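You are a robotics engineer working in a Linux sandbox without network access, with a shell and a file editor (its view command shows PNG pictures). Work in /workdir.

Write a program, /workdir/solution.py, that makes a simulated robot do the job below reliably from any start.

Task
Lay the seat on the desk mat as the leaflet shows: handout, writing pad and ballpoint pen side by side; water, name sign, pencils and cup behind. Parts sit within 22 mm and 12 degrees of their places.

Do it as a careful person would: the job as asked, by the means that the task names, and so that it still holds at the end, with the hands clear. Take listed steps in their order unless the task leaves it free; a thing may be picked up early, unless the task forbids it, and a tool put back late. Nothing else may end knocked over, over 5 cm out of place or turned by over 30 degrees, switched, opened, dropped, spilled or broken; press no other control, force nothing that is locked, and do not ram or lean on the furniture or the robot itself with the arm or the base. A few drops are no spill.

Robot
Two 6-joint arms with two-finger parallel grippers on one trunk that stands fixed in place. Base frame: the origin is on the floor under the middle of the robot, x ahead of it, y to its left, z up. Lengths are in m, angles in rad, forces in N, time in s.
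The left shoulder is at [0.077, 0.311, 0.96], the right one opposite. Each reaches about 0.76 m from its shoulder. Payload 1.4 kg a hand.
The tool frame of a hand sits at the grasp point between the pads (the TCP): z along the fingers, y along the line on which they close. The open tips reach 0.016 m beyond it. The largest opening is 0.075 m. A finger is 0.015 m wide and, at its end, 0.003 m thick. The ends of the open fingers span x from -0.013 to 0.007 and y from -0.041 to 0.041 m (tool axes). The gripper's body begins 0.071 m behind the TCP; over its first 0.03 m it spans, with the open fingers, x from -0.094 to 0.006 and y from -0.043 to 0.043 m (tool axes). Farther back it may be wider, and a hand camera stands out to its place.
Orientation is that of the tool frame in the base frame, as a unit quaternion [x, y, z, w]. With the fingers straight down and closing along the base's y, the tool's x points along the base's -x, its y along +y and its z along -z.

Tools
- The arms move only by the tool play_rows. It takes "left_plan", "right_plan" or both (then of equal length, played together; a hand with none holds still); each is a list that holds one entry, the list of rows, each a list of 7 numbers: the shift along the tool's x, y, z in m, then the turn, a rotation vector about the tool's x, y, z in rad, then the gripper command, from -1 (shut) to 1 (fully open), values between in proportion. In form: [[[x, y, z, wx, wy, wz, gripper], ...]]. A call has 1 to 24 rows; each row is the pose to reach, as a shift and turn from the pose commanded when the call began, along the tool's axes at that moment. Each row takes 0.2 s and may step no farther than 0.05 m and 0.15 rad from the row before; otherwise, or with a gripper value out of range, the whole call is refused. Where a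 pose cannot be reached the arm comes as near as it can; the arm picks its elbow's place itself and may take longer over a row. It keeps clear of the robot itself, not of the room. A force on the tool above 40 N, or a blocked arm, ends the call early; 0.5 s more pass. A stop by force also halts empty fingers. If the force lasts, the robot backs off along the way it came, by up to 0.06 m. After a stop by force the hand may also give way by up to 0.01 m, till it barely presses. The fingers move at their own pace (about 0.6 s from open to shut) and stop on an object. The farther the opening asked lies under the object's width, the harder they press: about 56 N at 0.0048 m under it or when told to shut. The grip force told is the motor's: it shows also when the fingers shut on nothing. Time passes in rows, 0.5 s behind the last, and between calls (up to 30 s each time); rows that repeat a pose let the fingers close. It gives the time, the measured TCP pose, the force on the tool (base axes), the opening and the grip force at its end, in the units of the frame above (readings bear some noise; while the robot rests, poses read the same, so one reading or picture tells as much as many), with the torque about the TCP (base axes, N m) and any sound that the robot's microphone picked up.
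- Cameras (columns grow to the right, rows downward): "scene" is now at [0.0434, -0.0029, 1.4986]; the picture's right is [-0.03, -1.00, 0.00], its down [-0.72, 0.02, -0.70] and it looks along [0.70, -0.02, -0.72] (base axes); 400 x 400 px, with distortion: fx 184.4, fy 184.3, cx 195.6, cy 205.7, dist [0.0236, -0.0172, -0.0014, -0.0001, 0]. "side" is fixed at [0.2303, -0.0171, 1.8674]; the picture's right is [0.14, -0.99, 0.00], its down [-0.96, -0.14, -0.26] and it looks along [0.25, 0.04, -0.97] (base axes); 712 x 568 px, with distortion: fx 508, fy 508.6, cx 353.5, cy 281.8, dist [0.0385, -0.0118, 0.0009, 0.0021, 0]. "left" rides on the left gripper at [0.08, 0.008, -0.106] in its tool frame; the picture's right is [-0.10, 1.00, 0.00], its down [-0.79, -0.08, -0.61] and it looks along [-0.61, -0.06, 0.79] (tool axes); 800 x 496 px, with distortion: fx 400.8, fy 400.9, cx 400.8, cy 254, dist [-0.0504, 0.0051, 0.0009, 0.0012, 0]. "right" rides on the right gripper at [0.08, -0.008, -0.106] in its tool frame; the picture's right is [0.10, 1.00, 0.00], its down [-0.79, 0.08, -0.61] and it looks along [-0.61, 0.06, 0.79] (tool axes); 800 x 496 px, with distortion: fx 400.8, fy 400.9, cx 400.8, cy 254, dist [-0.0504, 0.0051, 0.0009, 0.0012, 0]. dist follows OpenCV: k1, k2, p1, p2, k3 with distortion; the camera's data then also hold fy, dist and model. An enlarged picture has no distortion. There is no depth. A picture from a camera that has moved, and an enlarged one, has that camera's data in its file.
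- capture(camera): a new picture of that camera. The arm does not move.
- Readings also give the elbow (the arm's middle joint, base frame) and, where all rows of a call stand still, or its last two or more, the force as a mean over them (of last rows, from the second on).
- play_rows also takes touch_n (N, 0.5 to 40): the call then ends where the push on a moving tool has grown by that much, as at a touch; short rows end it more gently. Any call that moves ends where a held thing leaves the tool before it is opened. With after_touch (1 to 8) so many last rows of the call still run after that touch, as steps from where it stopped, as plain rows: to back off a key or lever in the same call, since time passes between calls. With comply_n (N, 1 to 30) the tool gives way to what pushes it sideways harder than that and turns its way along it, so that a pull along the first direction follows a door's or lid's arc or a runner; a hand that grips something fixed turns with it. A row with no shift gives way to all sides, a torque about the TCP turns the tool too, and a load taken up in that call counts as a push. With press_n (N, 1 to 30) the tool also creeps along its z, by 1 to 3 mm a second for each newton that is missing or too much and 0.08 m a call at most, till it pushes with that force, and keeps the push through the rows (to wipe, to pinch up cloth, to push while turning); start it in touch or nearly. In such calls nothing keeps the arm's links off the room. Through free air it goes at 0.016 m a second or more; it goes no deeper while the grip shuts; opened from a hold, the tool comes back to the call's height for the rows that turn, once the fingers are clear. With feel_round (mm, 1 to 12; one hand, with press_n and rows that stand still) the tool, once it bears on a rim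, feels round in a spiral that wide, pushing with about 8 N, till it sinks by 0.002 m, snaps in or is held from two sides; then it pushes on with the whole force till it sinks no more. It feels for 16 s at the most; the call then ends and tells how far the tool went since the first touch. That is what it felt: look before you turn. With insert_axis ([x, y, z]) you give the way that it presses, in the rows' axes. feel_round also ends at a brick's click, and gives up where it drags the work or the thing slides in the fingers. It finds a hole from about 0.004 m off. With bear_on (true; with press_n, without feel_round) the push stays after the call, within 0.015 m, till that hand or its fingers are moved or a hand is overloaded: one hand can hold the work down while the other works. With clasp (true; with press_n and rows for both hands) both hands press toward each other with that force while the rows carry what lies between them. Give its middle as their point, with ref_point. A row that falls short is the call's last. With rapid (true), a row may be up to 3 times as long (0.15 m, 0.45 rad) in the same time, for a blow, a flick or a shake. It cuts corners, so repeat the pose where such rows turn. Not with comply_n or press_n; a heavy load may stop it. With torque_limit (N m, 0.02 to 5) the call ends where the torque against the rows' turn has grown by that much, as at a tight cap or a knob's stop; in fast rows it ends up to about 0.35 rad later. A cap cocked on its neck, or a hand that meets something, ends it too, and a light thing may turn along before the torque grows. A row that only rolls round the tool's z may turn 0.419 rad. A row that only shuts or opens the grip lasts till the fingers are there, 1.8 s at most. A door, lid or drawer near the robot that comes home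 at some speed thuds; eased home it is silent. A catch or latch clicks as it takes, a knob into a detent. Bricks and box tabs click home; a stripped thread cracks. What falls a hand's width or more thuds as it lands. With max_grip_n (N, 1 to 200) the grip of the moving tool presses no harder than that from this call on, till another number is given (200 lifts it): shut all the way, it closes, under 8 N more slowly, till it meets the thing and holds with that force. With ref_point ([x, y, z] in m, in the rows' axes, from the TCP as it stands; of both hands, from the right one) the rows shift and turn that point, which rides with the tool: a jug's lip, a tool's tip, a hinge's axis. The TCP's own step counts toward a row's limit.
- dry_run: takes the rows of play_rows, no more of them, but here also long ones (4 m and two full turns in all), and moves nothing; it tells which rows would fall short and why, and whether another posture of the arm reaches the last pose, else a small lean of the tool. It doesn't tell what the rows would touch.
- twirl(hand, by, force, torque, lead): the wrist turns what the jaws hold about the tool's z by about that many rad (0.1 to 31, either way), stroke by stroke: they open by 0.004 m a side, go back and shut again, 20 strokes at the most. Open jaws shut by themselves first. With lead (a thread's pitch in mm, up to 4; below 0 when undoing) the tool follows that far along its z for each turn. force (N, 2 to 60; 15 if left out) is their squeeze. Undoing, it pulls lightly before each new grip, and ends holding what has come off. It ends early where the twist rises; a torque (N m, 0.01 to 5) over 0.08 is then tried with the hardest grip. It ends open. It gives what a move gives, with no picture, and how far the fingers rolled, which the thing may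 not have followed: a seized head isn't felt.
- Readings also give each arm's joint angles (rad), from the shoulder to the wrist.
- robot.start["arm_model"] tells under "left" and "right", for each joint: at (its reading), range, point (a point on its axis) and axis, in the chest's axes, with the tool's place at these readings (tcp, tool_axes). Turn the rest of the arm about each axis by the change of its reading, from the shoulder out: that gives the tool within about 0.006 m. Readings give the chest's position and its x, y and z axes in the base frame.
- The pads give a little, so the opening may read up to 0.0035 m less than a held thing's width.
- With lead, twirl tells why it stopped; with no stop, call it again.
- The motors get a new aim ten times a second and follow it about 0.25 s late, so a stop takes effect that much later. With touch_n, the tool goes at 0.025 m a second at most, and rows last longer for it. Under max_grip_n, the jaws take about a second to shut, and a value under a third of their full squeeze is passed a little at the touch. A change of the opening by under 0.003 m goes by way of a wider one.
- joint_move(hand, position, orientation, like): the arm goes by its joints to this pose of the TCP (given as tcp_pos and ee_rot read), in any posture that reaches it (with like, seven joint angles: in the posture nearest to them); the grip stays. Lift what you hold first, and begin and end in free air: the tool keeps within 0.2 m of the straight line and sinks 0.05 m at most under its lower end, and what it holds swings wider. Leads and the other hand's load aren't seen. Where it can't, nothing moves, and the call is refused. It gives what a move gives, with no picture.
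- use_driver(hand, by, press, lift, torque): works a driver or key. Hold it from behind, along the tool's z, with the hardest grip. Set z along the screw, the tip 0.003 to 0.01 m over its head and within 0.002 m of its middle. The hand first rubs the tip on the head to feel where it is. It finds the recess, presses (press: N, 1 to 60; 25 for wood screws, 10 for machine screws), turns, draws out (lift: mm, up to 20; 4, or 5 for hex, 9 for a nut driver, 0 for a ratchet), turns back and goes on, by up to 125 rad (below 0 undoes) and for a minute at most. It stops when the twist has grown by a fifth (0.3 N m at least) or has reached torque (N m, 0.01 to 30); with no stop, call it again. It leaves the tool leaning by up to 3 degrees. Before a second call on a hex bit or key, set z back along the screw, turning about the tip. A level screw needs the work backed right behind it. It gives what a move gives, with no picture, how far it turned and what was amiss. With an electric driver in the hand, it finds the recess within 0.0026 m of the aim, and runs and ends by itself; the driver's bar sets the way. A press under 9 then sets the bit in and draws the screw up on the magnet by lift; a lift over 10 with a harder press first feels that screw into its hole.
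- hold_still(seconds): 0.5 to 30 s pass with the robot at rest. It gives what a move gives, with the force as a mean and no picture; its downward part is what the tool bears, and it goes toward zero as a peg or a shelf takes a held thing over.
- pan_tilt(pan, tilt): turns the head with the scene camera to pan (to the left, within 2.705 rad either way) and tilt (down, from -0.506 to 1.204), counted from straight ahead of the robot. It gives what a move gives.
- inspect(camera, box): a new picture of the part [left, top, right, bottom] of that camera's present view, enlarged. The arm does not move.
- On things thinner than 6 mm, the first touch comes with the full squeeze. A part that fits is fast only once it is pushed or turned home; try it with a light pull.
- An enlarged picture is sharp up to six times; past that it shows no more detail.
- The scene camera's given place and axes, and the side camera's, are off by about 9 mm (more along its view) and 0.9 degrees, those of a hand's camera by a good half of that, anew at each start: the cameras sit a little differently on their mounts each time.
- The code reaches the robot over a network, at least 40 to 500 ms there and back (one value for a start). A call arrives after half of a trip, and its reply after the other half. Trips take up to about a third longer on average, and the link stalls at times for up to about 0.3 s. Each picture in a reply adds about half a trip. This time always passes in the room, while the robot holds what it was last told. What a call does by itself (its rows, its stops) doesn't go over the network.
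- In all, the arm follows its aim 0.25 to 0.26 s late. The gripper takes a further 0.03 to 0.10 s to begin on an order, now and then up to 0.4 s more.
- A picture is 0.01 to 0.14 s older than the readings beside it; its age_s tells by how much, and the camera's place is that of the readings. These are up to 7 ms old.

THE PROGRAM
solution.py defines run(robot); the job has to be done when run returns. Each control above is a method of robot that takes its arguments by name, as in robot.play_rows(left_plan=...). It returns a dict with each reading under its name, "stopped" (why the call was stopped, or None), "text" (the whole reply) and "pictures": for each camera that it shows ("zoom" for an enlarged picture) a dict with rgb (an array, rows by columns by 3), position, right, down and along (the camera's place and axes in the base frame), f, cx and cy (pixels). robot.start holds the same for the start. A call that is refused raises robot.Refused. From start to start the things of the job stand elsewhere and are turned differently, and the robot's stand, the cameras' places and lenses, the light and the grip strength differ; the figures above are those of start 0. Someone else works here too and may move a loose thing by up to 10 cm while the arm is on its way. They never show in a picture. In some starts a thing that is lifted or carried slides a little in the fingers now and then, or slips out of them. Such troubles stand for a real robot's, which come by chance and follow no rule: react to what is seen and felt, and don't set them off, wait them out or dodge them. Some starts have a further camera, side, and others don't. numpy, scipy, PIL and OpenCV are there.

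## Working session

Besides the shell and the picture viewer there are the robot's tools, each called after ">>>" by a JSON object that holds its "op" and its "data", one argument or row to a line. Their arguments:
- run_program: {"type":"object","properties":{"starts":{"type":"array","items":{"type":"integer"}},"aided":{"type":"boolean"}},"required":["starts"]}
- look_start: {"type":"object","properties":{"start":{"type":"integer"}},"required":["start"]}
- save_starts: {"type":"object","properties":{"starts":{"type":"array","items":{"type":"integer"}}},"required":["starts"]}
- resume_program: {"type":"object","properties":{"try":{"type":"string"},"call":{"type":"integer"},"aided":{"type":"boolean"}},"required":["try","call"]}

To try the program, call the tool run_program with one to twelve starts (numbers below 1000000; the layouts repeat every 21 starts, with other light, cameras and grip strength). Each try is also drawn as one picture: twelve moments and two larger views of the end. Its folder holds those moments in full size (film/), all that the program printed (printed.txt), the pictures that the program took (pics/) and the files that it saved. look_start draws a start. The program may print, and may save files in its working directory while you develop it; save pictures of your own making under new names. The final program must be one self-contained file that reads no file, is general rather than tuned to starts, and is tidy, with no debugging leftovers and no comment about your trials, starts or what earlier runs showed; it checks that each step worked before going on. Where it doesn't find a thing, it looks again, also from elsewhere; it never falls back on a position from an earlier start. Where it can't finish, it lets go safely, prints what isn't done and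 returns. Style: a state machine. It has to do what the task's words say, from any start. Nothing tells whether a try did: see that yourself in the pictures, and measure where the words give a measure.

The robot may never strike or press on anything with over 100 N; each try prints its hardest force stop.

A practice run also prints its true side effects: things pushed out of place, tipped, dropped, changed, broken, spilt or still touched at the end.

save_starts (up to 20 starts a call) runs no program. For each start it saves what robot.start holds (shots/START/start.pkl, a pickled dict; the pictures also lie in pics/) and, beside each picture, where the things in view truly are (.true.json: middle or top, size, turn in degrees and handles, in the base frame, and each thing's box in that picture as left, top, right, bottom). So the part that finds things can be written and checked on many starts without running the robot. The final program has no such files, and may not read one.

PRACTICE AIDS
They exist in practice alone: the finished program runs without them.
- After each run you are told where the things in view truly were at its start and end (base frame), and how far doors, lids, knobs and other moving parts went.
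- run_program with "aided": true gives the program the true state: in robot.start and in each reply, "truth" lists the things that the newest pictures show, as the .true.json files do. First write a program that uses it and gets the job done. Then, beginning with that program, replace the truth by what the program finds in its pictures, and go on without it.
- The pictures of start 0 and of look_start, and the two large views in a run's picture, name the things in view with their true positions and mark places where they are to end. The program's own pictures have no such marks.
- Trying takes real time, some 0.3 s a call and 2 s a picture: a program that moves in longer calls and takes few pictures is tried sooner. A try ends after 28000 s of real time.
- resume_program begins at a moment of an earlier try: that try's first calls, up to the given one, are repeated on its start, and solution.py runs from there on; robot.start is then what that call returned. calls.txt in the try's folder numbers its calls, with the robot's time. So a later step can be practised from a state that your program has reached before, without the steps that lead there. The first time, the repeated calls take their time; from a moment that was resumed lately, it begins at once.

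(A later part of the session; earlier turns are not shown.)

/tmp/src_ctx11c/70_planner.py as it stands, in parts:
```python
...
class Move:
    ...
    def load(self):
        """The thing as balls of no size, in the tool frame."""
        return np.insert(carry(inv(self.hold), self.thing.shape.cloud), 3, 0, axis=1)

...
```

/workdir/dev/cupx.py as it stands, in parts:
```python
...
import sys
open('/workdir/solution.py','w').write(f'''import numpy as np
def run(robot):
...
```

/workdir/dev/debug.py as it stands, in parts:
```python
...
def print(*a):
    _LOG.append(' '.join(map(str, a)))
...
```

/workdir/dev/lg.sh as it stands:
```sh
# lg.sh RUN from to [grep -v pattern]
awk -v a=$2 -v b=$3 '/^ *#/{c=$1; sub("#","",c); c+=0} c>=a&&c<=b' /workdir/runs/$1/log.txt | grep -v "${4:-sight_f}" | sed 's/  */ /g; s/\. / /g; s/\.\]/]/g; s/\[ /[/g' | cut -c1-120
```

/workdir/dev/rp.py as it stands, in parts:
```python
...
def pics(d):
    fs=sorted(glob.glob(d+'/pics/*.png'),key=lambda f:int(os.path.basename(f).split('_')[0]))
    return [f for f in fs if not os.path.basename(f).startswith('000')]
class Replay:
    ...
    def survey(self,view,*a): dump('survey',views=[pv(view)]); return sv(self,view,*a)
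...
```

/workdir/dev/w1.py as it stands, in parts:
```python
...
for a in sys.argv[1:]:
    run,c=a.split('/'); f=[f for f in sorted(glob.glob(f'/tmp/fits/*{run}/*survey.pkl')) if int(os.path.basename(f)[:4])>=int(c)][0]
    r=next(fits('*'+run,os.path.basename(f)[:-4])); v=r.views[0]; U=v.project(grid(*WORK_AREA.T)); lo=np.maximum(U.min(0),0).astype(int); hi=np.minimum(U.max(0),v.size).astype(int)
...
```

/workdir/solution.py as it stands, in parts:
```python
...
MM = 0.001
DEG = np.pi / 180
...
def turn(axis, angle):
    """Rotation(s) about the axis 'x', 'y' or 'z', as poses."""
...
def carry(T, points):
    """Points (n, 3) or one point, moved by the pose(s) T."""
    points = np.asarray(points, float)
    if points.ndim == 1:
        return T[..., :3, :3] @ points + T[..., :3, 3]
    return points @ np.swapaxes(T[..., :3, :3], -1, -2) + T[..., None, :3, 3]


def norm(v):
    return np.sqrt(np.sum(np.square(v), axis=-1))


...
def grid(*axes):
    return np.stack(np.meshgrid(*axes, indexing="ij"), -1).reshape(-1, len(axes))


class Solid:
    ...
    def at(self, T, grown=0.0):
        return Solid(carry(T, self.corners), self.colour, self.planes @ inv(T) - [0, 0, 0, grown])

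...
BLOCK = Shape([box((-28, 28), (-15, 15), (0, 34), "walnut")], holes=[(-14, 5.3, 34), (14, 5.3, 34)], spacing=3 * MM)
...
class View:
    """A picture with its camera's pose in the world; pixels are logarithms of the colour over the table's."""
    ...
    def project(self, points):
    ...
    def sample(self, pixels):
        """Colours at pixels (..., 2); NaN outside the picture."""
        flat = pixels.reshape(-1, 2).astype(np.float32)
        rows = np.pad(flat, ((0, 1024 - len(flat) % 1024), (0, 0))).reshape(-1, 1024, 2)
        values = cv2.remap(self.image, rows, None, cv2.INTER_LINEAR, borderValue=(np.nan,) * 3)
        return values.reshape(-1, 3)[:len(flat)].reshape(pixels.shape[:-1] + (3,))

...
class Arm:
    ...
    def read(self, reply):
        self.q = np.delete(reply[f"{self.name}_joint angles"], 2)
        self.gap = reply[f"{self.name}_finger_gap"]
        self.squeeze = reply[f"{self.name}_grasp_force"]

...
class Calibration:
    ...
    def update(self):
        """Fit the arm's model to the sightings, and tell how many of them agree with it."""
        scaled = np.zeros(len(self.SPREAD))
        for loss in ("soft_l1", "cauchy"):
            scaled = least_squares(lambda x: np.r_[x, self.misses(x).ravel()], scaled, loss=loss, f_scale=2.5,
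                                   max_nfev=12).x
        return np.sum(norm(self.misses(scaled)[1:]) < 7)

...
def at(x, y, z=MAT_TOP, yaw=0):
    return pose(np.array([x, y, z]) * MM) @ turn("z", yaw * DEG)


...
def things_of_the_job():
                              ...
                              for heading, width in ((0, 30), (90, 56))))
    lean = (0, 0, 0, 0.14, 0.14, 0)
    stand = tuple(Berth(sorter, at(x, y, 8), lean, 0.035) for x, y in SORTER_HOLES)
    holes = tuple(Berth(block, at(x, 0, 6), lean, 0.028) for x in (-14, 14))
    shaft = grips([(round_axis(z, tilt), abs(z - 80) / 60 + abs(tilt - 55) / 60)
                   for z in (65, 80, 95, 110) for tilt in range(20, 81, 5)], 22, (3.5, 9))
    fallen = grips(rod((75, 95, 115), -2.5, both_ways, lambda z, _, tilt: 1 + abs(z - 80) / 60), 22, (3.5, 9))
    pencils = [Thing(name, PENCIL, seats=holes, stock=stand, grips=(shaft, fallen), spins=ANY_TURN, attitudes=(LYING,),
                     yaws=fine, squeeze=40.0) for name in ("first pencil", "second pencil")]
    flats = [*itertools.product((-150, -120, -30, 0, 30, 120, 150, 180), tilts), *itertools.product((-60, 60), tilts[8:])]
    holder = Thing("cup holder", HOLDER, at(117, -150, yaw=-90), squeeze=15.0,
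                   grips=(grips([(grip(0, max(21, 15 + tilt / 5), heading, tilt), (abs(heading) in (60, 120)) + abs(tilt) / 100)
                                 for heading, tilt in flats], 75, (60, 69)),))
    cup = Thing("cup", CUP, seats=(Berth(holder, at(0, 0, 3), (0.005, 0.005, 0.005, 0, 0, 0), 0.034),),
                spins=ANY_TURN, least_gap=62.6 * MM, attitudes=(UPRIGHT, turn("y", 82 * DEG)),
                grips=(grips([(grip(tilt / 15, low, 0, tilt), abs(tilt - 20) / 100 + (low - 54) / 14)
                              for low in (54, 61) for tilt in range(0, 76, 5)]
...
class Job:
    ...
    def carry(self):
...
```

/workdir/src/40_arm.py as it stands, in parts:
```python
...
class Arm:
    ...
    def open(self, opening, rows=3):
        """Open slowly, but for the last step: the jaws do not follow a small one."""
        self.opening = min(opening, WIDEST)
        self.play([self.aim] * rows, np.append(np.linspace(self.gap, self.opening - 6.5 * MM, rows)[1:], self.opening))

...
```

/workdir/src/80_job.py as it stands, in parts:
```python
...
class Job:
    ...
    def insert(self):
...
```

View /workdir/runs/051_start304/film.png

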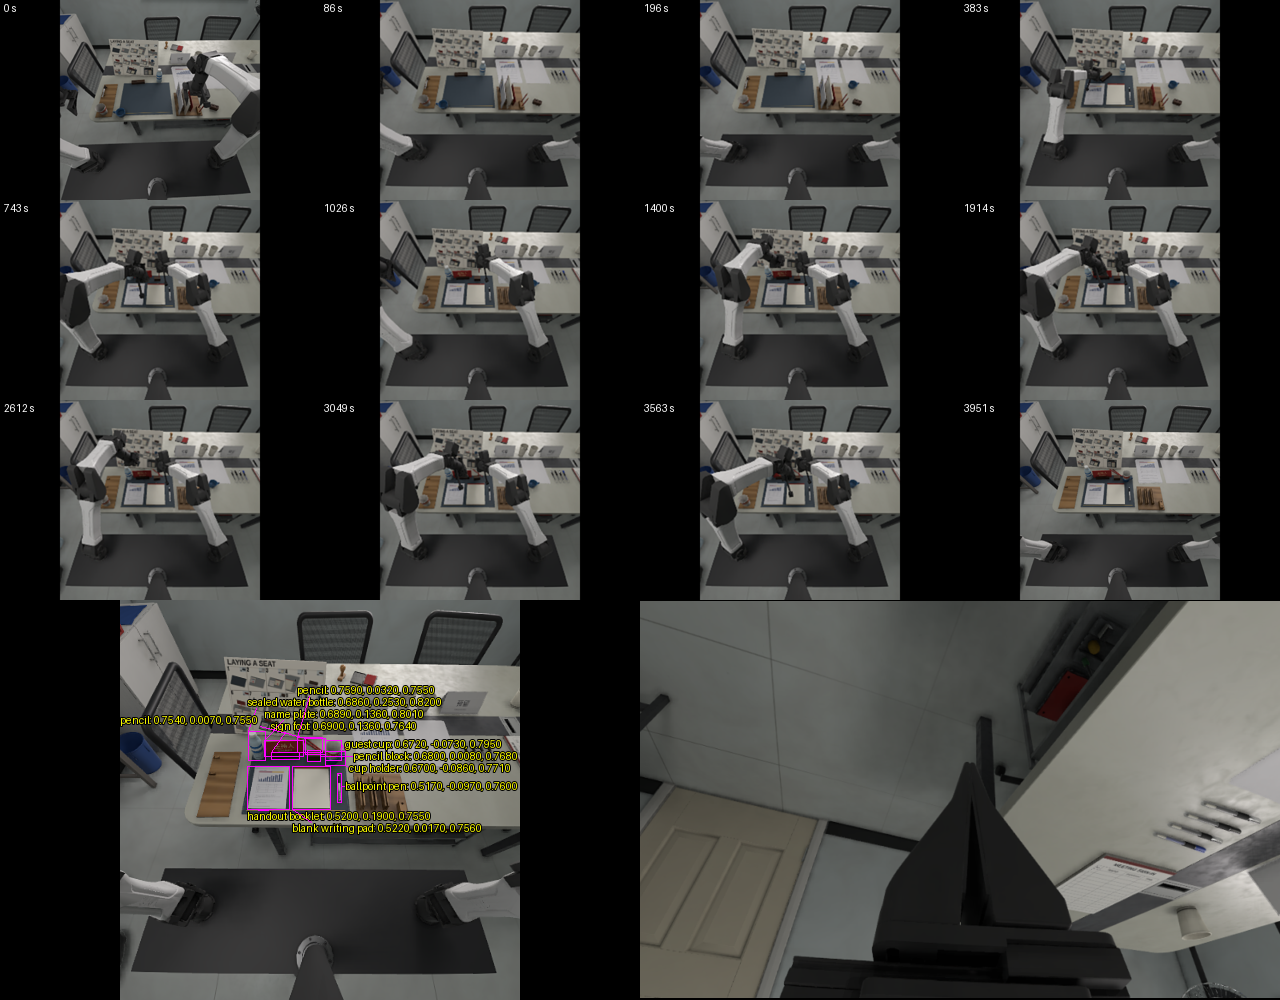

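```bash
cd /workdir && grep -n "^BLOCK" -B1 -A4 src/20_shapes.py; sed -n 1,75p src/20_shapes.py; sh dev/lg.sh 051_start304 400 470 'fit_freely' | cut -c1-170; cat dev/rp.py | head -40
```

```text
92-               key="blue")
93:BLOCK = Shape([box((-28, 28), (-15, 15), (0, 34), "walnut")], holes=[(-14, 5.3, 34), (14, 5.3, 34)], spacing=3 * MM)
94-PENCIL = Shape([turned([(3.4, 0), (3.4, 131)], "red", 16), turned([(3.4, 131), (0.4, 147)], "any", 16)],
95-               [turned([(3.6, 0), (3.6, 130), (0.4, 146)], sides=8)], spacing=3 * MM, creases=False)
96-HOLDER = Shape([turned([(28, 0), (33.2, 35.5), (32.2, 37.5)], "blue"),
97-                Solid([(x * MM, y * MM, z * MM) for y in (-3, 3) for x, z in
# ---------------------------------------------------------------- what the things look like

# Ranges of brightness, red over green and blue over green: logarithms, relative to the table.
COLOURS = {
    "any": [(-9, 9), (-9, 9), (-9, 9)],
    "mat": [(-2.4, -0.35), (-0.35, 0.03), (0.0, 0.4)],
    "walnut": [(-2.1, -0.45), (0.09, 0.28), (-0.16, 0.02)],
    "oak": [(-1.9, -0.05), (0.13, 0.29), (-0.36, -0.13)],
    "red": [(-1.6, -0.1), (0.42, 1.3), (-0.32, 0.08)],
    "wine": [(-1.6, -0.1), (0.2, 1.0), (-0.15, 0.12)],
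    "blue": [(-1.7, -0.1), (-0.9, -0.23), (0.22, 0.52)],
    "water": [(-0.5, 0.3), (-0.15, -0.06), (0.06, 0.14)],
    "white": [(-0.6, 0.9), (-0.04, 0.06), (-0.02, 0.1)],
    "black": [(-2.6, -0.7), (-0.04, 0.08), (-0.07, 0.08)],
}
COLOUR_NAMES = list(COLOURS)
COLOUR_RANGES = np.array(list(COLOURS.values()), np.float32)


class Shape:
    """A thing's look (coloured convex skins, round holes) and its bulk (solids).

    Edge points carry the normals of their two faces, so that any view can tell
    which of them are outline and which are visible creases. The key colour is the one to search for.
    """

    def __init__(self, skins, solids=None, holes=(), spacing=4 * MM, creases=True, contrast=0.15, key=None):
        self.skins, self.solids, self.contrast = skins, solids or skins, contrast
        self.key = COLOUR_NAMES.index(key or skins[0].colour)
        self.corners = corners = np.vstack([skin.corners for skin in skins])
        self.middle = (corners.min(0) + corners.max(0)) / 2
        self.radius = norm(corners - self.middle).max()
        edges, spots = [], []
        for skin in skins:
            hull = ConvexHull(skin.corners)
            colour = COLOUR_NAMES.index(skin.colour or "any")
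            edges += [(*edge, colour) for edge in self._edge_points(hull, spacing, creases)]
            spots += [(spot, normal, colour) for spot, normal in self._face_points(hull, 1.5 * spacing)
                      if all(other.distance(spot + 0.1 * MM * normal) > 0 for other in skins)]
        for x, radius, z in holes:
            for point in ring(radius, z, 16):
                edges.append((point + [x * MM, 0, 0], unit(np.cross(UP, point)), UP, UP, True, 0))
        self.edge, self.tangent, self.face_a, self.face_b, self.sharp, self.edge_colour = map(np.array, zip(*edges))
        self.spot, self.spot_normal, self.spot_colour = map(np.array, zip(*spots))
        points = np.vstack([corners, self.edge, self.spot])
        self.cloud = points[np.unique(points // (20 * MM), axis=0, return_index=True)[1]]

    @staticmethod
    def _edge_points(hull, spacing, creases):
        rng = np.random.default_rng(0)
        for face, neighbours in enumerate(hull.neighbors):
            for corner, other in enumerate(neighbours):
                a, b = hull.equations[[face, other], :3]
                if other > face and a @ b < 0.9999:
                    start, end = hull.points[np.delete(hull.simplices[face], corner)]
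                    is_rod_end = a @ b < 0.6 and norm(start) + norm(end) < 8 * MM
                    count = 2 if is_rod_end else int(norm(end - start) / spacing + rng.random())
                    for t in (np.arange(count) + 0.5) / max(count, 1):
                        yield start + t * (end - start), unit(end - start), a, b, creases and a @ b < 0.6

    @staticmethod
    def _face_points(hull, spacing):
        corners = hull.points[hull.simplices]
        areas = np.cumsum(norm(np.cross(corners[:, 1] - corners[:, 0], corners[:, 2] - corners[:, 0])) / 2)
        faces = np.searchsorted(areas, np.arange(0, areas[-1], spacing ** 2))
        for face, weights in zip(faces, np.random.default_rng(0).dirichlet([1, 1, 1], len(faces))):
            yield weights @ corners[face], hull.equations[face, :3]


MAT = Shape([box((-165, 165), (-210, 210), (0, 3), "mat")], spacing=6 * MM, creases=False, contrast=0.6)
BOARD = Shape([box((-165, 165), (-60, 60), (0, 5), "oak")], spacing=6 * MM, creases=False)
BOARD.solids = BOARD.skins + [box((x - 5, x + 5), (27, 55), (5, 17)) for x in (35, 125)]
SORTER_SLOTS = {"handout": 80, "pad": 35, "plate": -10}
SORTER_HOLES = [(-92, -70), (-56, -70)]
SORTER = Shape([box((-110, 110), (-100, 100), (0, 8), "oak"), box((-106, -42), (-82, -58), (8, 43), "oak")],
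#406 t603 choose off [9 -0 0] False
#406 t603 pick pencil block right h-25t55>h-0t55 PLACE [-122 -538 -0]>[120 -70 3]
 #409 sight BLOCK 97/93/100 -4 6 -1 0 0 0
 #409 sight BLOCK 98/93/100 -4 6 -2 0 0 -1
#414 t626 carry gap 55.4
CARRY: the right arm was stopped: stopped in row 10 (right hand): the held thing left the tool; the commanded pose is no
#415 t630 recover 
#437 t644 choose off [-138 -463 -3] False
#437 t644 pick pencil block right h-18t56>h-0t50 PLACE [-16 -534 0]>[111 -75 3]
 #440 sight BLOCK 63/68/100 -5 -8 0 0 0 0
 #440 sight BLOCK 57/86/100 -9 -2 13 0 0 0
#445 t670 carry gap 55.7
 #448 fit_held BLOCK 88/83/80 -11 0 -7 0 9 0
#448 t676 set_down 
 lag set_down 0.0 1.1 -0.3
#465 t690 choose off [2 5 -0] False
#465 t690 pick first pencil right h44t55>h17t55 PLACE [-166 -405 8]>[113 -84 9]
 #468 sight PENCIL 91/94/65 3 -6 0 0 0 0
 #468 sight PENCIL 98/94/70 3 6 6 0 0 -1
"""replay a run with ITS OWN solution.py; dumps every logged fit + surveys to /tmp/fits/<run>/ for offline study"""
import glob,json,pickle,sys,os,io,contextlib,cv2,numpy as np
def pics(d):
    fs=sorted(glob.glob(d+'/pics/*.png'),key=lambda f:int(os.path.basename(f).split('_')[0]))
    return [f for f in fs if not os.path.basename(f).startswith('000')]
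class Replay:
    replay=True
    class Refused(Exception): pass
    def __init__(s,d):
        s.log=pickle.load(open(d+'/record.pkl','rb')); s.i=1; s.files=iter(pics(d)); s.start=s.log[0][2]
        for k,p in s.start['pictures'].items(): p['rgb']=cv2.imread(f'{d}/pics/000_{k}.png')[...,::-1].copy()
    def __getattr__(s,name):
        def call(**kw):
            n,k,r=s.log[s.i]; assert n==name,('diverged',s.i,n,name); s.i+=1
            if isinstance(r,str): raise s.Refused(r)
            return dict(r,pictures={c:dict(p,rgb=cv2.imread(next(s.files))[...,::-1].copy()) for c,p in r['pictures'].items()})
        return call
if __name__=='__main__':
  for run in sys.argv[1:]:
    d='/workdir/runs/'+run; out='/tmp/fits/'+run; os.system(f'rm -rf {out}; mkdir -p {out}')
    G={'__name__':'__main__'}; exec(compile(open(d+'/solution.py').read(),'solution.py','exec'),G); R=Replay(d); cnt=[0]
    def pv(v): return dict(vars(v),image=v.image.astype(np.float16),blockers=[vars(b) for b in v.blockers])
    def state():
        J=G['_R'][1]
        return dict(things={t.name:(t.pose,None if not t.berth else (t.seats+t.stock).index(t.berth)) for t in J.world.things},stand=J.eyes.stand,bare=J.world.bare_spots,
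                    arms=[{k:v for k,v in vars(a).items() if k not in('robot',)} for a in J.arms])
    def dump(kind,**k): cnt[0]+=1; pickle.dump(dict(k,**state()),open(f'{out}/{R.i:04d}_{cnt[0]:03d}_{kind}.pkl','wb'))
    G['_HOOK'][0]=lambda who,shape,T,views,others,frame,search,sigma,fit: dump(f'{who}_{G["_SHAPES"].get(id(shape))}',shape=G['_SHAPES'].get(id(shape)),T=T,views=[pv(v) for v in views],others=[vars(o) for o in others],frame=frame,search=search,sigma=sigma,pose=fit.pose)
    sv=G['World'].survey
    def survey(self,view,*a): dump('survey',views=[pv(view)]); return sv(self,view,*a)
    G['World'].survey=survey
    buf=io.StringIO()
    with contextlib.redirect_stdout(buf): G['run'](R)
    print(run,R.i,'of',len(R.log),'same' if buf.getvalue().strip()==open(d+('/log.txt' if os.path.exists(d+'/log.txt') else '/printed.txt')).read().strip() else buf.getvalue()[-200:])
```

```bash
cd /workdir && python - <<'E'
import sys,pickle; sys.path.insert(0,'dev')
from rp import pics
from PIL import Image
d='runs/051_start304'; R=pickle.load(open(d+'/record.pkl','rb')); f=iter(pics(d)); m={}
for i,(n,k,r) in enumerate(R[1:],1):
    if isinstance(r,dict):
        for c in r['pictures']:
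            try: m[i]=next(f)
            except StopIteration: break
sel=[i for i in m if 405<i<486 and R[i][1].get('camera')!='scene']; print([(i,m[i][-14:]) for i in sel])
c=Image.new('RGB',(1500,620))
for j,i in enumerate(sel[:6]):
    a=Image.open(m[i]); a.thumbnail((500,310)); c.paste(a,(j%3*500,j//3*310))
c.save('/tmp/c.png')
E
sed -n 76,330p src/70_planner.py
```

```text
[(408, '/451_right.png'), (439, '/484_right.png'), (447, '/492_right.png'), (467, '/513_right.png'), (476, '/522_right.png'), (480, 's/526_zoom.png'), (483, 's/529_zoom.png')]
    start: np.ndarray
    end: np.ndarray
    blockers: list

    def room_needed(self):
        return self.thing.way_home() + hand_room(self.start, self.end)


@contextmanager
def supposing(thing, T):
    """Plan as if the thing were at this pose."""
    actual, thing.pose = thing.pose, T
    yield
    thing.pose = actual


def hand_room(*tools):
    return [solid.at(hovering(tool, distance)) for tool in tools for distance in (0, 0.05) for solid in hand_solids(WIDEST)]


def leaning(T, pivot, angle):
    """The pose turned about its own x, through a pivot in its own frame."""
    return T @ pose(pivot) @ turn("x", angle) @ pose(-np.asarray(pivot))


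def hovering(tools, distance=0.05):
    return pose(distance * unit(0.6 * UP - tools[..., :3, 2])) @ tools


def tipped_up(sheet_pose, angle):
    """A flat sheet's pose once its right edge is lifted."""
    return leaning(sheet_pose, (0, HANDOUT.corners[:, 1].max(), 0), -angle)


def shedding(sheet_pose, tools):
    """The poses in which the open hand lowers a tipped-up sheet's edge on one finger and draws that finger out."""
    flat = tipped_up(sheet_pose, -LAY_ANGLE)
    steep = turn("x", LAY_ANGLE - SHED_ANGLE) @ inv(flat) @ tools
    tip = carry(steep, FINGER_BALLS[:2, :3] * [1, -1, 1] - [0, WIDEST / 2, 0])
    shift = np.stack([np.zeros(tip.shape[:-2]), HANDOUT.corners[:, 1].min() - tip[..., 1].max(-1),
                      6 * MM - tip[..., 2].min(-1)], -1)
    return [flat @ pose(shift + [0, under, 0]) @ steep for under in (10 * MM, -14 * MM)]


def reach_cost(q):
    room = joint_room(q)
    return np.where(room > 0.03, 20 * np.maximum(0.33 - room, 0) ** 2 + 0.1 * norm(q[..., 4:] - REST[4:]), np.inf)


def closeness_cost(gap, wanted=0.014):
    return np.where(gap > 0.5 * MM, 2.5 * np.maximum(1 - gap / wanted, 0) ** 2, np.inf)


def gaps_to(things, arm, tools, opening):
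    """For each pose of the tool, how near the arm comes to each of the things."""
    centres, radii = arm.balls(arm.solve_roughly(tools), hand_balls(opening))
    return np.array([clearance(centres, radii, thing.solids()) for thing in things]).reshape(-1, len(tools)).T


def blocking_cost(gaps):
    return np.where(gaps < IN_THE_WAY, BLOCKER_COST, closeness_cost(gaps)).sum(1)


class Planner:
    """Chooses grips, stops and routes that the arms can reach without touching anything."""

    def __init__(self, world, arms, stand):
        self.world, self.arms, self.stand = world, arms, stand
        self.room = [TABLE, *MAT.solids, *KEEP_OUT, *(solid.at(stand) for solid in ROBOT_BODY)]
        self.random = np.random.default_rng(0)

    def obstacles(self, arm, *without):
        return self.room + self.world.solids(*without) + [s for a in self.arms if a is not arm for s in a.solids()]

    def pose_costs(self, arm, tools, opening, solids):
        """What it costs to have the tool at each pose; fingers may come as near to the floor as they like."""
        q = arm.solve_roughly(tools)
        cost = reach_cost(q)
        live = np.isfinite(cost)
        centres, radii = arm.balls(q[live], hand_balls(opening))
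        is_finger = np.zeros(len(radii))
        is_finger[-FINGER_COUNT - len(PALM_BALLS):-len(PALM_BALLS)] = 1
        floors = [solid for solid in solids if solid.high[2] < FLOOR_TOP]
        if live.any():
            gap = np.minimum(clearance(centres, radii, [solid for solid in solids if solid not in floors]),
                             clearance(centres, radii - 0.02 * is_finger, floors))
            cost[live] += closeness_cost(np.where(clearance(centres, radii, floors) > -0.8 * MM, gap, 0))
        return cost

    # ---- where a thing may go

    def berth_stops(self, kind, thing, berths):
        """The plate may lean in its slot, which lets the hand reach farther."""
        leans = (0, -3, 3, -6, 6) if thing.shape is PLATE else (0,)
        return [Stop(kind, leaning(berth.pose, berth.depth * UP, lean * DEG), (lean / 3) ** 2, berth)
                for berth in self.world.vacant(berths, thing) for lean in leans]

    def places(self, thing, loose):
        if thing.seats:
            return self.berth_stops(Kind.PLACE, thing, thing.seats)
        if thing.shape is FOOT:
            return self.foot_places(thing, loose)
        yaws = [0] if thing.is_round else [0, -7, 7, -14, 14] if thing.is_sheet else [0, -4, 4]
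        offsets = grid([0, -5, -9, -13], [0, -5, 5], yaws)
        poses = [pose(thing.place[:3, 3]) @ at(x, y, 0, yaw) @ pose(rotation=thing.place[:3, :3]) for x, y, yaw in offsets]
        return [Stop(Kind.PLACE, tipped_up(T, LAY_ANGLE) if thing.is_sheet else T, norm(offset / [7, 7, 3]) ** 2)
                for T, offset in zip(poses, offsets)]

    def foot_places(self, foot, loose):
        """Where the plate can be put in. That may ask for a foot set short and turned, to be pushed square afterwards.

        A foot that is let down on its near edge can be set farther than a level one.
        """
        plate = next(part for part in self.world.parts if part.seats and part.seats[0].host is foot)
        offsets = [(x, yaw) for x in (0, -4, -8, -12, -16, -24, -32) for yaw in range(-16, 17, 2) if abs(yaw) <= 3 - x / 2]
        offsets += itertools.product((-6, -16), (-24, -19, -14, 14, 19, 24))
        stops = [Stop(Kind.PLACE, at(x, 0, 0) @ foot.place @ turn("z", yaw * DEG),
                      (x / 9) ** 2 + (yaw / 5) ** 2 if x > -20 and abs(yaw) < 11 else 15 + abs(yaw) / 8 + abs(x + 18) / 8)
                 for x, yaw in offsets]
        margin = 7 if foot.set_down else 4
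        if plate.berth in plate.stock:
            seat = leaning(plate.seats[0].local, plate.seats[0].depth * UP, -4 * DEG)
            way = [Stop(Kind.HERE, plate.pose, berth=plate.berth), *self.meeting_points(plate),
                   *(Stop(Kind.PLACE, at(margin, 0, 0) @ stop.pose @ seat, berth=plate.seats[0]) for stop in stops)]
            search = WaySearch(self, plate, way, list(itertools.product(self.arms, plate.grips)), loose)
            with supposing(foot, foot.place):
                for index in range(len(way)):
                    search.check(index)
            arrival = np.min([layer[0] for layer in search.layers()], 0)[-len(stops):]
            stops = [replace(stop, cost=stop.cost + min(cost, 60)) for stop, cost in zip(stops, arrival)]
        return [replace(stop, pose=leaning(stop.pose, (0, FOOT.corners[:, 1].max(), 0), -lean * DEG), cost=stop.cost + lean / 12)
                for stop in stops for lean in (0, 7, 13, 18)]

    def meeting_points(self, thing):
        """Where the plate, which cannot be set down on its way, may pass from one hand to the other."""
        points = grid([0.36, 0.43], [-0.04, 0.04], [0], [70, 90, 110]) if thing.shape is PLATE else []
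        poses = [pose(carry(self.stand, point[:3]) * [1, 1, 0] + 0.15 * UP) @ turn("z", point[3] * DEG) for point in points]
        return [Stop(Kind.AIR, T, 2.0 * (T[0, 3] < TABLE.low[0] + 0.08), giver=arm) for T in poses for arm in self.arms]

    def free_spots(self, thing, earlier, keep_clear):
        """Level spots on which the thing is out of the way, if it can be also of the parts to be laid before it."""
        if thing.is_sheet or thing.shape is PLATE:
            return []
        board = self.world.supports[0]
        points = [grid(np.arange(-0.135, 0.14, 0.027), np.arange(-0.18, 0.19, 0.03), [0]), self.world.bare_spots]
        if board.pose is not None:
            points.append(carry(board.pose, grid(np.arange(-0.12, 0.13, 0.02), [-0.03, -0.015, 0, 0.02], [0])))
        poses = []
        for attitude in thing.attitudes[:1 if thing.pose[2, 2] > 0.5 else None]:
            yaws = np.zeros(1) if attitude is UPRIGHT and thing.is_round else ANY_TURN[:len(thing.yaws)]
            poses.append((pose(np.vstack(points))[:, None] @ turn("z", yaws) @ thing.standing(attitude)).reshape(-1, 4, 4))
        poses = np.vstack(poses)
        poses = poses[self.random.permutation(len(poses))[:4000]]
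        cloud = carry(poses, thing.shape.cloud)
        heights = self.world.heights(cloud + 7 * MM * unit(cloud - cloud.mean(1, keepdims=True)))
        gap = clearance(cloud, 0, [solid for solid in self.world.solids(thing) if solid.high[2] > FLOOR_TOP], 0.06)
        cost = closeness_cost(gap - 0.014, 0.046) + 0.3 * self.random.random(len(poses))
        cost += 12 * cloud[..., 2].max(1) * (heights[:, 0] > 0) + (heights[:, 0] > 6 * MM) + 20 * (thing.shape is PENCIL)
        cost += 2 * (norm(poses[:, :3, 3] - thing.middle) + norm(poses[:, :3, 3] - thing.final_pose[:3, 3]))
        for part in earlier:
            cost += 5 * np.clip(1.3 - clearance(cloud, 0, part.solids(part.final_pose), 0.04) / 0.03, 0, 1)
        usable = (np.ptp(heights, axis=1) < MM) & (clearance(cloud, 0, keep_clear) > 0.02) & np.isfinite(cost)
        usable &= (norm((poses[:, :2, 3] - thing.final_pose[:2, 3])) > 0.045) & (cloud[..., 0].min(1) > TABLE.low[0] + 0.045)
        order = np.argsort(np.where(usable, cost, np.inf))[:usable.sum()]
        order = np.r_[order[:150], order[150::len(order) // 400 + 1]]
        return [Stop(Kind.ASIDE, raised(poses[k], heights[k, 0]), cost[k]) for k in order]

    # ---- what to do next

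    def plan(self, thing, loose, earlier=(), keep_clear=(), hands=None, in_hand=False):
        """The first move on the best way to the thing's place, or None. With keep_clear, that move sets it aside."""
        stops = [Stop(Kind.HERE, thing.pose, berth=thing.berth)]
        stops += [] if keep_clear and thing.seats else self.places(thing, loose)
        hands = hands or list(itertools.product(self.arms, thing.grips))
        if not keep_clear:
            cost, move = WaySearch(self, thing, stops, hands, loose, in_hand).best()
            if move and cost - BLOCKER_COST * len(move.blockers) - min(stop.cost for stop in stops[1:]) < 2.4 * MOVE_COST:
                return move
        stops += self.meeting_points(thing) + self.free_spots(thing, earlier, keep_clear)
        if thing.seats and thing.berth not in thing.stock:
            stops += self.berth_stops(Kind.ASIDE, thing, thing.stock)
        move = WaySearch(self, thing, stops, hands, loose, in_hand, bool(keep_clear)).best()[1]
        return move and replace(move, keep_clear=keep_clear)

    def ease(self, thing, loose):
        """The cost of the best grip on the thing where it is, once the loose things are out of the way."""
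        search = WaySearch(self, thing, [Stop(Kind.HERE, thing.pose)], list(itertools.product(self.arms, thing.grips)), loose)
        search.check(0)
        return np.min(search.table[0] - BLOCKER_COST * search.checked[0][1].sum(1))

    def shut_in(self, move, loose):
        """The loose things that a hand can take now, but hardly once the move is made."""
        thing = move.thing
        if isinstance(move, Push) or move.end.kind is Kind.ASIDE or thing.is_sheet:
            return []
        others = [other for other in loose if other is not thing]
        near = [other for other in others if norm(other.middle - thing.final_pose[:3, 3]) < 0.25]
        before = [self.ease(other, others) for other in near]
        with supposing(thing, thing.final_pose):
            after = [self.ease(other, others) for other in near]
        return [other for other, now, then in zip(near, before, after) if then > max(now + 1.5, 2.5)]

    def under_sheets(self, sheet, to_do, loose):
        """The loose things that stand where sheets are still to go, or by a fallen one's way and not beneath it."""
        sheets = [part for part in to_do if part.is_sheet]
        places = [solid for part in sheets for solid in part.solids(part.place)]
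        under = [other for other in loose if other.gap_to(places) < 4 * MM]
        if sheet.berth:
            return under
        beside = [other for other in loose
                  if (other in under or other.gap_to(sheet.way_home()) < 15 * MM) and np.isfinite(self.ease(other, loose))]
        return beside + [later for later in sheets[sheets.index(sheet) + 1:]
                         if later.pose is not None and not later.berth and later.gap_to(sheet.way_home()) < IN_THE_WAY]

    def next_step(self, to_do):
        """The next Move or Push toward laying the first of the parts. It may be one that gets another out of the way."""
        thing, keep_clear, parts = to_do[0], [], self.world.parts
        loose = [part for part in to_do if part.pose is not None and not part.berth and not part.is_sheet]
        while True:
            step, room = None, thing.way_home()
            loose = [part for part in loose if part is not thing]
            blockers = self.under_sheets(thing, to_do, loose) if thing.is_sheet else self.world.riders(thing)
            if thing.shape is FOOT and blockers and thing.is_within(*ROUGHLY):
                step = self.squaring_push(thing, loose)
                if not step and thing.is_within(*WELL):
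                    return None
            elif not blockers:
                earlier = [part for part in parts[:parts.index(thing)] if part in to_do]
                step = self.plan(thing, loose, earlier, keep_clear) or self.way_round(thing, loose)
                if not step:
                    return None
            if step:
                blockers, room = step.blockers or self.shut_in(step, loose), step.room_needed()
            if not blockers or (step and step.thing is not thing):
                return step
            thing, keep_clear = blockers[0], keep_clear + room

    def way_round(self, thing, loose):
        """What may help a thing for which there is no move: pushing it, or setting the plate's foot anew."""
        if thing.is_sheet and not thing.berth:
            return self.sliding_push(thing, loose)
        if np.isinf(self.ease(thing, loose)):
            return self.turning_push(thing, loose)
        if thing.shape is PLATE and thing.berth in thing.stock:
            return self.next_step([thing.seats[0].host, thing, *loose])
        return None

    def best_push(self, thing, loose, opening, choices):
        """The cheapest of the pushes (start, end, cost) that an arm can make, or None."""
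        if not choices:
            return None
        starts, ends, costs = map(np.array, zip(*choices))
        stations = [raised(starts, 0.04), starts, (starts + ends) / 2, ends]
        table, blocked = [], []
        for arm in self.arms:
```

View /tmp/c.png

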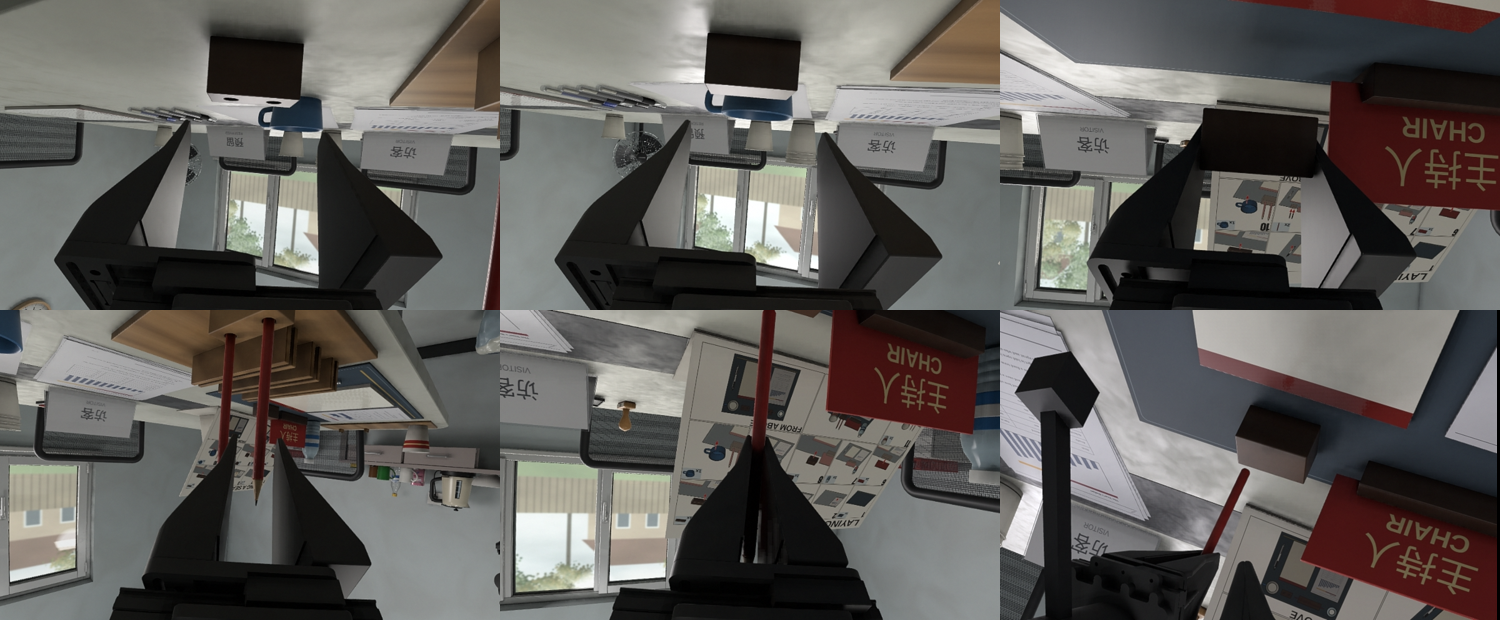

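```bash
cd /workdir && nproc; ls /tmp/fits 2>/dev/null | wc -l; ls /tmp/fits | tr '\n' ' '; du -sh /tmp/fits; df -h /tmp | tail -1; grep -ln "fits" dev/*.py | tail -5; grep -n "class View" -A62 src/30_vision.py; grep -n "class WaySearch" -A125 src/7*.py | cut -d- -f3- | cut -c1-170
```

```text
2
61
009_start21 009_start22 009_start23 009_start28 009_start29 009_start33 009_start37 009_start40 012_start10 012_start9 014_start42 014_start44 014_start45 014_start51 014_start52 014_start56 015_start63 015_start64 015_start65 015_start66 015_start68 015_start69 015_start71 015_start73 016_start100 016_start102 016_start96 016_start98 017_start105 017_start106 017_start108 017_start110 017_start113 017_start114 017_start115 017_start120 018_start124 018_start132 019_start141 020_start150 021_start157 021_start158 021_start159 021_start160 021_start161 021_start162 021_start163 021_start164 025_start210 025_start211 025_start212 025_start213 025_start218 025_start225 026_start181 026_start183 032_start202 034_start235 034_start237 035_start243 035_start244 16G	/tmp/fits
/dev/vda        252G   19G   63G  23% /
dev/v6.py
dev/v7.py
dev/v8.py
dev/v9.py
dev/w1.py
17:class View:
18-    """A picture with its camera's pose in the world; pixels are logarithms of the colour over the table's."""
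19-
20-    def __init__(self, picture, camera, table_colour=TABLE_GREY, blockers=()):
21-        balanced = picture["rgb"] * np.float32(TABLE_GREY / table_colour)
22-        self.image = np.log((balanced + BLACK_LEVEL) / (TABLE_GREY + BLACK_LEVEL)).astype(np.float32)
23-        self.camera, self.blockers = camera, list(blockers)
24-        self.focal = np.array([picture["f"], picture.get("fy", picture["f"])])
25-        self.centre = np.array([picture["cx"], picture["cy"]]) - 0.5
26-        self.dist = np.array(picture.get("dist", np.zeros(5)), float)
27-        self.size = np.array(self.image.shape[1::-1])
28-
29-    @property
30-    def eye(self):
31-        return self.camera[:3, 3]
32-
33-    def project(self, points):
34-        local = (points - self.eye) @ self.camera[:3, :3]
35-        depth = np.maximum(local[..., 2], 1e-3)
36-        x, y = local[..., 0] / depth, local[..., 1] / depth
37-        if self.dist.any():
38-            k1, k2, p1, p2, k3 = self.dist
39-            x, y = np.clip(x, -4, 4), np.clip(y, -4, 4)
40-            r = np.minimum(x * x + y * y, 2.5)
41-            scale = 1 + r * (k1 + r * (k2 + r * k3))
42-            x, y = (x * scale + 2 * p1 * x * y + p2 * (r + 2 * x * x),
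43-                    y * scale + 2 * p2 * x * y + p1 * (r + 2 * y * y))
44-        return np.stack([x, y], -1) * self.focal + self.centre
45-
46-    def sample(self, pixels):
47-        """Colours at pixels (..., 2); NaN outside the picture."""
48-        flat = pixels.reshape(-1, 2).astype(np.float32)
49-        rows = np.pad(flat, ((0, 1024 - len(flat) % 1024), (0, 0))).reshape(-1, 1024, 2)
50-        values = cv2.remap(self.image, rows, None, cv2.INTER_LINEAR, borderValue=(np.nan,) * 3)
51-        return values.reshape(-1, 3)[:len(flat)].reshape(pixels.shape[:-1] + (3,))
52-
53-    def without(self, solids):
54-        """The view with these solids painted out."""
55-        covered = np.zeros(self.image.shape[:2], np.uint8)
56-        for solid in solids:
57-            corners = np.clip(self.project(solid.corners), -5000, 5000).astype(np.int32)
58-            cv2.fillConvexPoly(covered, cv2.convexHull(corners), 1)
59-        view = copy.copy(self)
60-        view.image = np.where(covered[..., None], np.float32(np.nan), self.image)
61-        return view
62-
63-    def sees(self, points, solids=()):
64-        pixels = self.project(points)
65-        seen = np.all((pixels > 3) & (pixels < self.size - 4), axis=1)
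66-        for solid in itertools.chain(self.blockers, solids):
67-            seen[seen] = ~solid.hides(points[seen], self.eye)
68-        return seen
69-
70-
71-class Outline:
72-    """The edge points of a shape that a view shows, and the picture's edges across them."""
73-
74-    def __init__(self, shape, T, view, others):
75-        to_eye = carry(inv(T), view.eye) - shape.edge
76-        front_a, front_b = (np.sum(to_eye * face, 1) > 0 for face in (shape.face_a, shape.face_b))
77-        chosen = np.flatnonzero((front_a != front_b) | (front_a & shape.sharp))
78-        for skin in shape.skins:
79-            chosen = chosen[~skin.hides(shape.edge[chosen], carry(inv(T), view.eye))]
src/70_planner.py:436:class WaySearch:
    """The cheapest chain of up to three moves from the first stop to a place.

    Each stop is at first judged by reach alone; it is checked for collisions once a best chain passes through it.
    """

    def __init__(self, planner, thing, stops, hands, loose, in_hand=False, aside=False):
        self.planner, self.thing, self.stops, self.hands, self.in_hand, self.aside = planner, thing, stops, hands, in_hand, aside
        self.loose = [other for other in loose if other is not thing]
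        self.spins = turn("z", np.array(thing.spins))[:, None]
        self.columns = [(arm, grips, k) for arm, grips in hands for k in range(len(grips.costs))]
        self.is_place = np.array([stop.kind is Kind.PLACE for stop in stops])
        gives = np.array([[stop.giver is arm for arm, _, _ in self.columns] for stop in stops])
        in_air = np.array([[stop.kind is Kind.AIR] for stop in stops])
        self.cannot_take, self.cannot_bring = np.where([gives, in_air & ~gives], np.inf, 0)
        self.checked = {}
        poses = np.array([stop.pose for stop in stops])
        self.table = np.hstack([self.reach(arm, grips, poses) for arm, grips in hands])
        if in_hand:
            self.table[0], self.checked[0] = 0, (np.zeros(1, int), np.zeros((1, len(self.loose)), bool))

    def slant_cost(self, poses, holds):
        """All but sheets are best taken with the jaws level."""
        slant = np.abs(np.tensordot(poses[..., 2, :3], holds[..., :3, 1], (-1, -1))) * (not self.thing.is_sheet)
        return np.where(slant < 0.56, 8 * np.maximum(slant - 0.2, 0), np.inf)

    def reach(self, arm, grips, poses):
        holds = self.spins @ grips.tools
        cost = self.slant_cost(poses, holds)
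        stop, spin, k = np.nonzero(np.isfinite(cost))
        cost[stop, spin, k] += reach_cost(arm.solve_roughly(poses[stop] @ holds[spin, k]))
        return cost.min(1)

    def stations(self, stop, grips, tools):
        """The poses and openings through which the hand goes at a stop."""
        lifted = raised(tools, stop.lift), grips.width[1]
        if stop.kind is Kind.PLACE and self.thing.is_sheet:
            return [lifted] + [(T, WIDEST) for T in (tools, *shedding(stop.pose, tools))]
        opening = min(grips.width[1] + 7 * MM, WIDEST) if stop.kind is Kind.PLACE else grips.opening
        return [lifted] + [(hovering(tools, distance), opening) for distance in (0, 0.02, 0.05)]

    def judge(self, stop, arm, grips):
        """The cost of each spin and grip at the stop, and the loose things that would have to go first."""
        planner, holds = self.planner, self.spins @ grips.tools
        tools = stop.pose @ holds
        slants = self.slant_cost(stop.pose, holds)
        live = np.isfinite(slants + reach_cost(arm.solve_roughly(tools)))
        live &= clearance(carry(holds, PALM_BALLS[:, :3]), PALM_BALLS[:, 3], self.thing.shape.solids) > 0
        costs, blocked = np.full(live.shape, np.inf), np.zeros((*live.shape, len(self.loose)), bool)
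        if not live.any():
            return costs, blocked
        fixed = planner.obstacles(arm, self.thing, *self.loose)
        cost, gaps = 0, np.full((live.sum(), len(self.loose)), 0.03)
        for station, opening in self.stations(stop, grips, tools[live]):
            cost = np.maximum(cost, planner.pose_costs(arm, station, opening, fixed))
            gaps = np.minimum(gaps, gaps_to(self.loose, arm, station, opening))
            if stop.kind is Kind.AIR:
                centres, radii = arm.balls(arm.solve_roughly(station), hand_balls(opening))
                own_side = (arm.side * carry(inv(stop.pose), centres)[..., 0] - radii).min(1)
                cost = np.where(own_side > 2 * MM, cost, np.inf)
        if stop.kind is Kind.PLACE:
            flat = tipped_up(stop.pose, -LAY_ANGLE) if self.thing.is_sheet else stop.pose
            outline = carry(flat, np.vstack([self.thing.shape.edge, self.thing.shape.spot]))
            for other in planner.world.parts:
                if other in self.loose:
                    gap = gaps[:, self.loose.index(other)]
                    np.minimum(gap, clearance(outline, 4 * MM, other.solids()), out=gap)
                elif other is not self.thing and not stop.berth:
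                    cost = cost + closeness_cost(clearance(outline, MM, other.solids()), 0.008)
        if stop.berth and stop.kind is not Kind.HERE:
            eyes = carry(raised(tools[live], stop.berth.depth), arm.mount[:3, 3])
            for solid in planner.world.solids(self.thing, stop.berth.host):
                cost = cost + 2 * solid.at(np.eye(4), 6 * MM).hides(eyes, carry(stop.pose, (stop.berth.depth + 0.01) * UP))
        blocked[live], costs[live] = gaps < IN_THE_WAY, cost + slants[live] + blocking_cost(gaps)
        return costs, blocked

    def check(self, index):
        costs, blocked = (np.concatenate(parts, 1) for parts in zip(*(self.judge(self.stops[index], *hand) for hand in self.hands)))
        spins, columns = costs.argmin(0), np.arange(costs.shape[1])
        self.table[index], self.checked[index] = costs[spins, columns], (spins, blocked[spins, columns])

    def layers(self):
        """For one, two and three moves: the cost of getting to each stop, the last grip, and where it was taken."""
        grip_costs = np.concatenate([grips.costs for _, grips in self.hands]) + MOVE_COST
        stop_costs = np.array([stop.cost for stop in self.stops])
        so_far, layers = np.where(np.arange(len(self.stops)) == 0, 0, np.inf), []
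        for moves in range(1 if self.in_hand else 2 if self.thing.shape is PLATE else 3):
            taking = so_far[:, None] + self.table + self.cannot_take
            leaving = taking.min(0) + grip_costs + self.table + self.cannot_bring
            arrival = np.where(self.is_place & self.aside & (moves == 0), np.inf, leaving.min(1) + stop_costs)
            arrival[0] = np.inf
            layers.append((arrival, leaving.argmin(1), taking.argmin(0)))
            so_far = np.where(self.is_place, np.inf, arrival)
        return layers

    def best(self):
        """The cost of the best chain and its first move."""
        ends = {Kind.PLACE: 0, Kind.ASIDE: 100 if self.aside or self.in_hand else np.inf, Kind.AIR: 120 if self.in_hand else np.inf}
        unfinished = np.array([ends.get(stop.kind, np.inf) for stop in self.stops])
        while True:
            layers = self.layers()
            totals = np.array([layer[0] + unfinished for layer in layers])
            if not np.isfinite(totals.min()):
                return np.inf, None
            last, index = np.unravel_index(totals.argmin(), totals.shape)
            way = [index]
            for _, columns, starts in layers[last::-1]:
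                column = columns[way[0]]
                way.insert(0, starts[column])
            unchecked = [index for index in way if index not in self.checked]
            if not unchecked:
                return totals.min(), self.first_move(way[1], column)
            for index in unchecked:
                self.check(index)

    def first_move(self, index, column):
        arm, grips, k = self.columns[column]
        (taken, in_way), (left, on_spot) = ((self.spins[self.checked[i][0][column], 0], self.checked[i][1][column])
                                            for i in (0, index))
        end = replace(self.stops[index], pose=self.stops[index].pose @ left @ inv(taken))
        return Move(self.thing, arm, grips, taken @ grips.tools[k], self.stops[0], end,
                    list(itertools.compress(self.loose, in_way | on_spot)))
```

```bash
cd /workdir && (timeout 500 python dev/rp.py 051_start304 >/dev/null 2>&1 &) ; cat > dev/h1.py <<'E'
import glob,pickle,sys,numpy as np,cv2
G={}; exec(open('/workdir/solution.py').read(),G); globals().update(G)
def view_of(d):
    v=View.__new__(View); v.__dict__.update(d); v.image=v.image.astype(np.float32); v.blockers=[]; return v
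def contrast(T,view):
    spots=grid([-24,-14,0,14,24],[0],[34])[:,None]+grid([-1.5,0,1.5],[-2,0,2],[0])
    shifts=grid(np.arange(-3,4),np.arange(-6,7,2),[0])[:,None,None]
    level=view.sample(view.project(carry(T,(spots+shifts)*MM))).mean((2,3))
    return np.max(np.min(np.diff(level)*[-1,1,-1,1],1))
if __name__=='__main__':
  tiles=[]
  for run in sorted(glob.glob('/tmp/fits/'+sys.argv[1]+'*')):
    fs=sorted(glob.glob(run+'/*survey.pkl')); o=[]
    if len(fs)<3: continue
    for i in sorted(set(np.linspace(1,len(fs)-2,int(sys.argv[2])).astype(int))):
        try: a=pickle.load(open(fs[i],'rb')); b=pickle.load(open(fs[i+1],'rb'))
        except Exception: continue
        T,T2=a['things']['pencil block'][0],b['things']['pencil block'][0]
        if T is None or T2 is None or norm(T[:3,3]-T2[:3,3])>0.02: continue
        if any((a['things'][p][1] is not None and a['things'][p][1]<2) for p in('first pencil','second pencil')): continue
        v=view_of(a['views'][0]); c=contrast(T2,v); n=[contrast(T2@at(0,0,17)@turn('x',s*90*DEG)@at(0,0,-19),v) for s in (1,-1) if (T2@turn('x',s*90*DEG))[:3,2]@(v.eye-T2[:3,3])>0]
        o.append(f'{c*100:.0f}/{n[0]*100:.0f}')
        u,w=v.project(carry(T2,BLOCK.middle)).astype(int); t=np.nan_to_num(np.exp(v.image[w-45:w+45,u-55:u+55])*230).clip(0,255).astype(np.uint8)
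        if t.shape[:2]==(90,110): tiles.append((c,cv2.putText(t.copy(),f'{run[-3:]} {c*100:.0f}',(2,12),0,0.4,(255,255,0))))
    print(run[10:].replace('_start','.'),*o,end=' | ')
  tiles=[t for c,t in sorted(tiles,key=lambda t:t[0])][:24]; tiles+=[0*tiles[0]]*(24-len(tiles))
  cv2.imwrite('/tmp/c.png',np.vstack([np.hstack(tiles[k:k+8]) for k in(0,8,16)])[...,::-1])
E
time python dev/h1.py '0[1-3]' 6
```

```text
017.114 146/0 150/-2 114/-5 115/-5 | 025.212 149/-2 149/-2 149/-3 6/0 8/-1 7/-1 | 034.235 112/-21 110/-22 111/-23 138/-20 141/-0 | 
real	0m2.029s
user	0m1.259s
sys	0m0.348s
```

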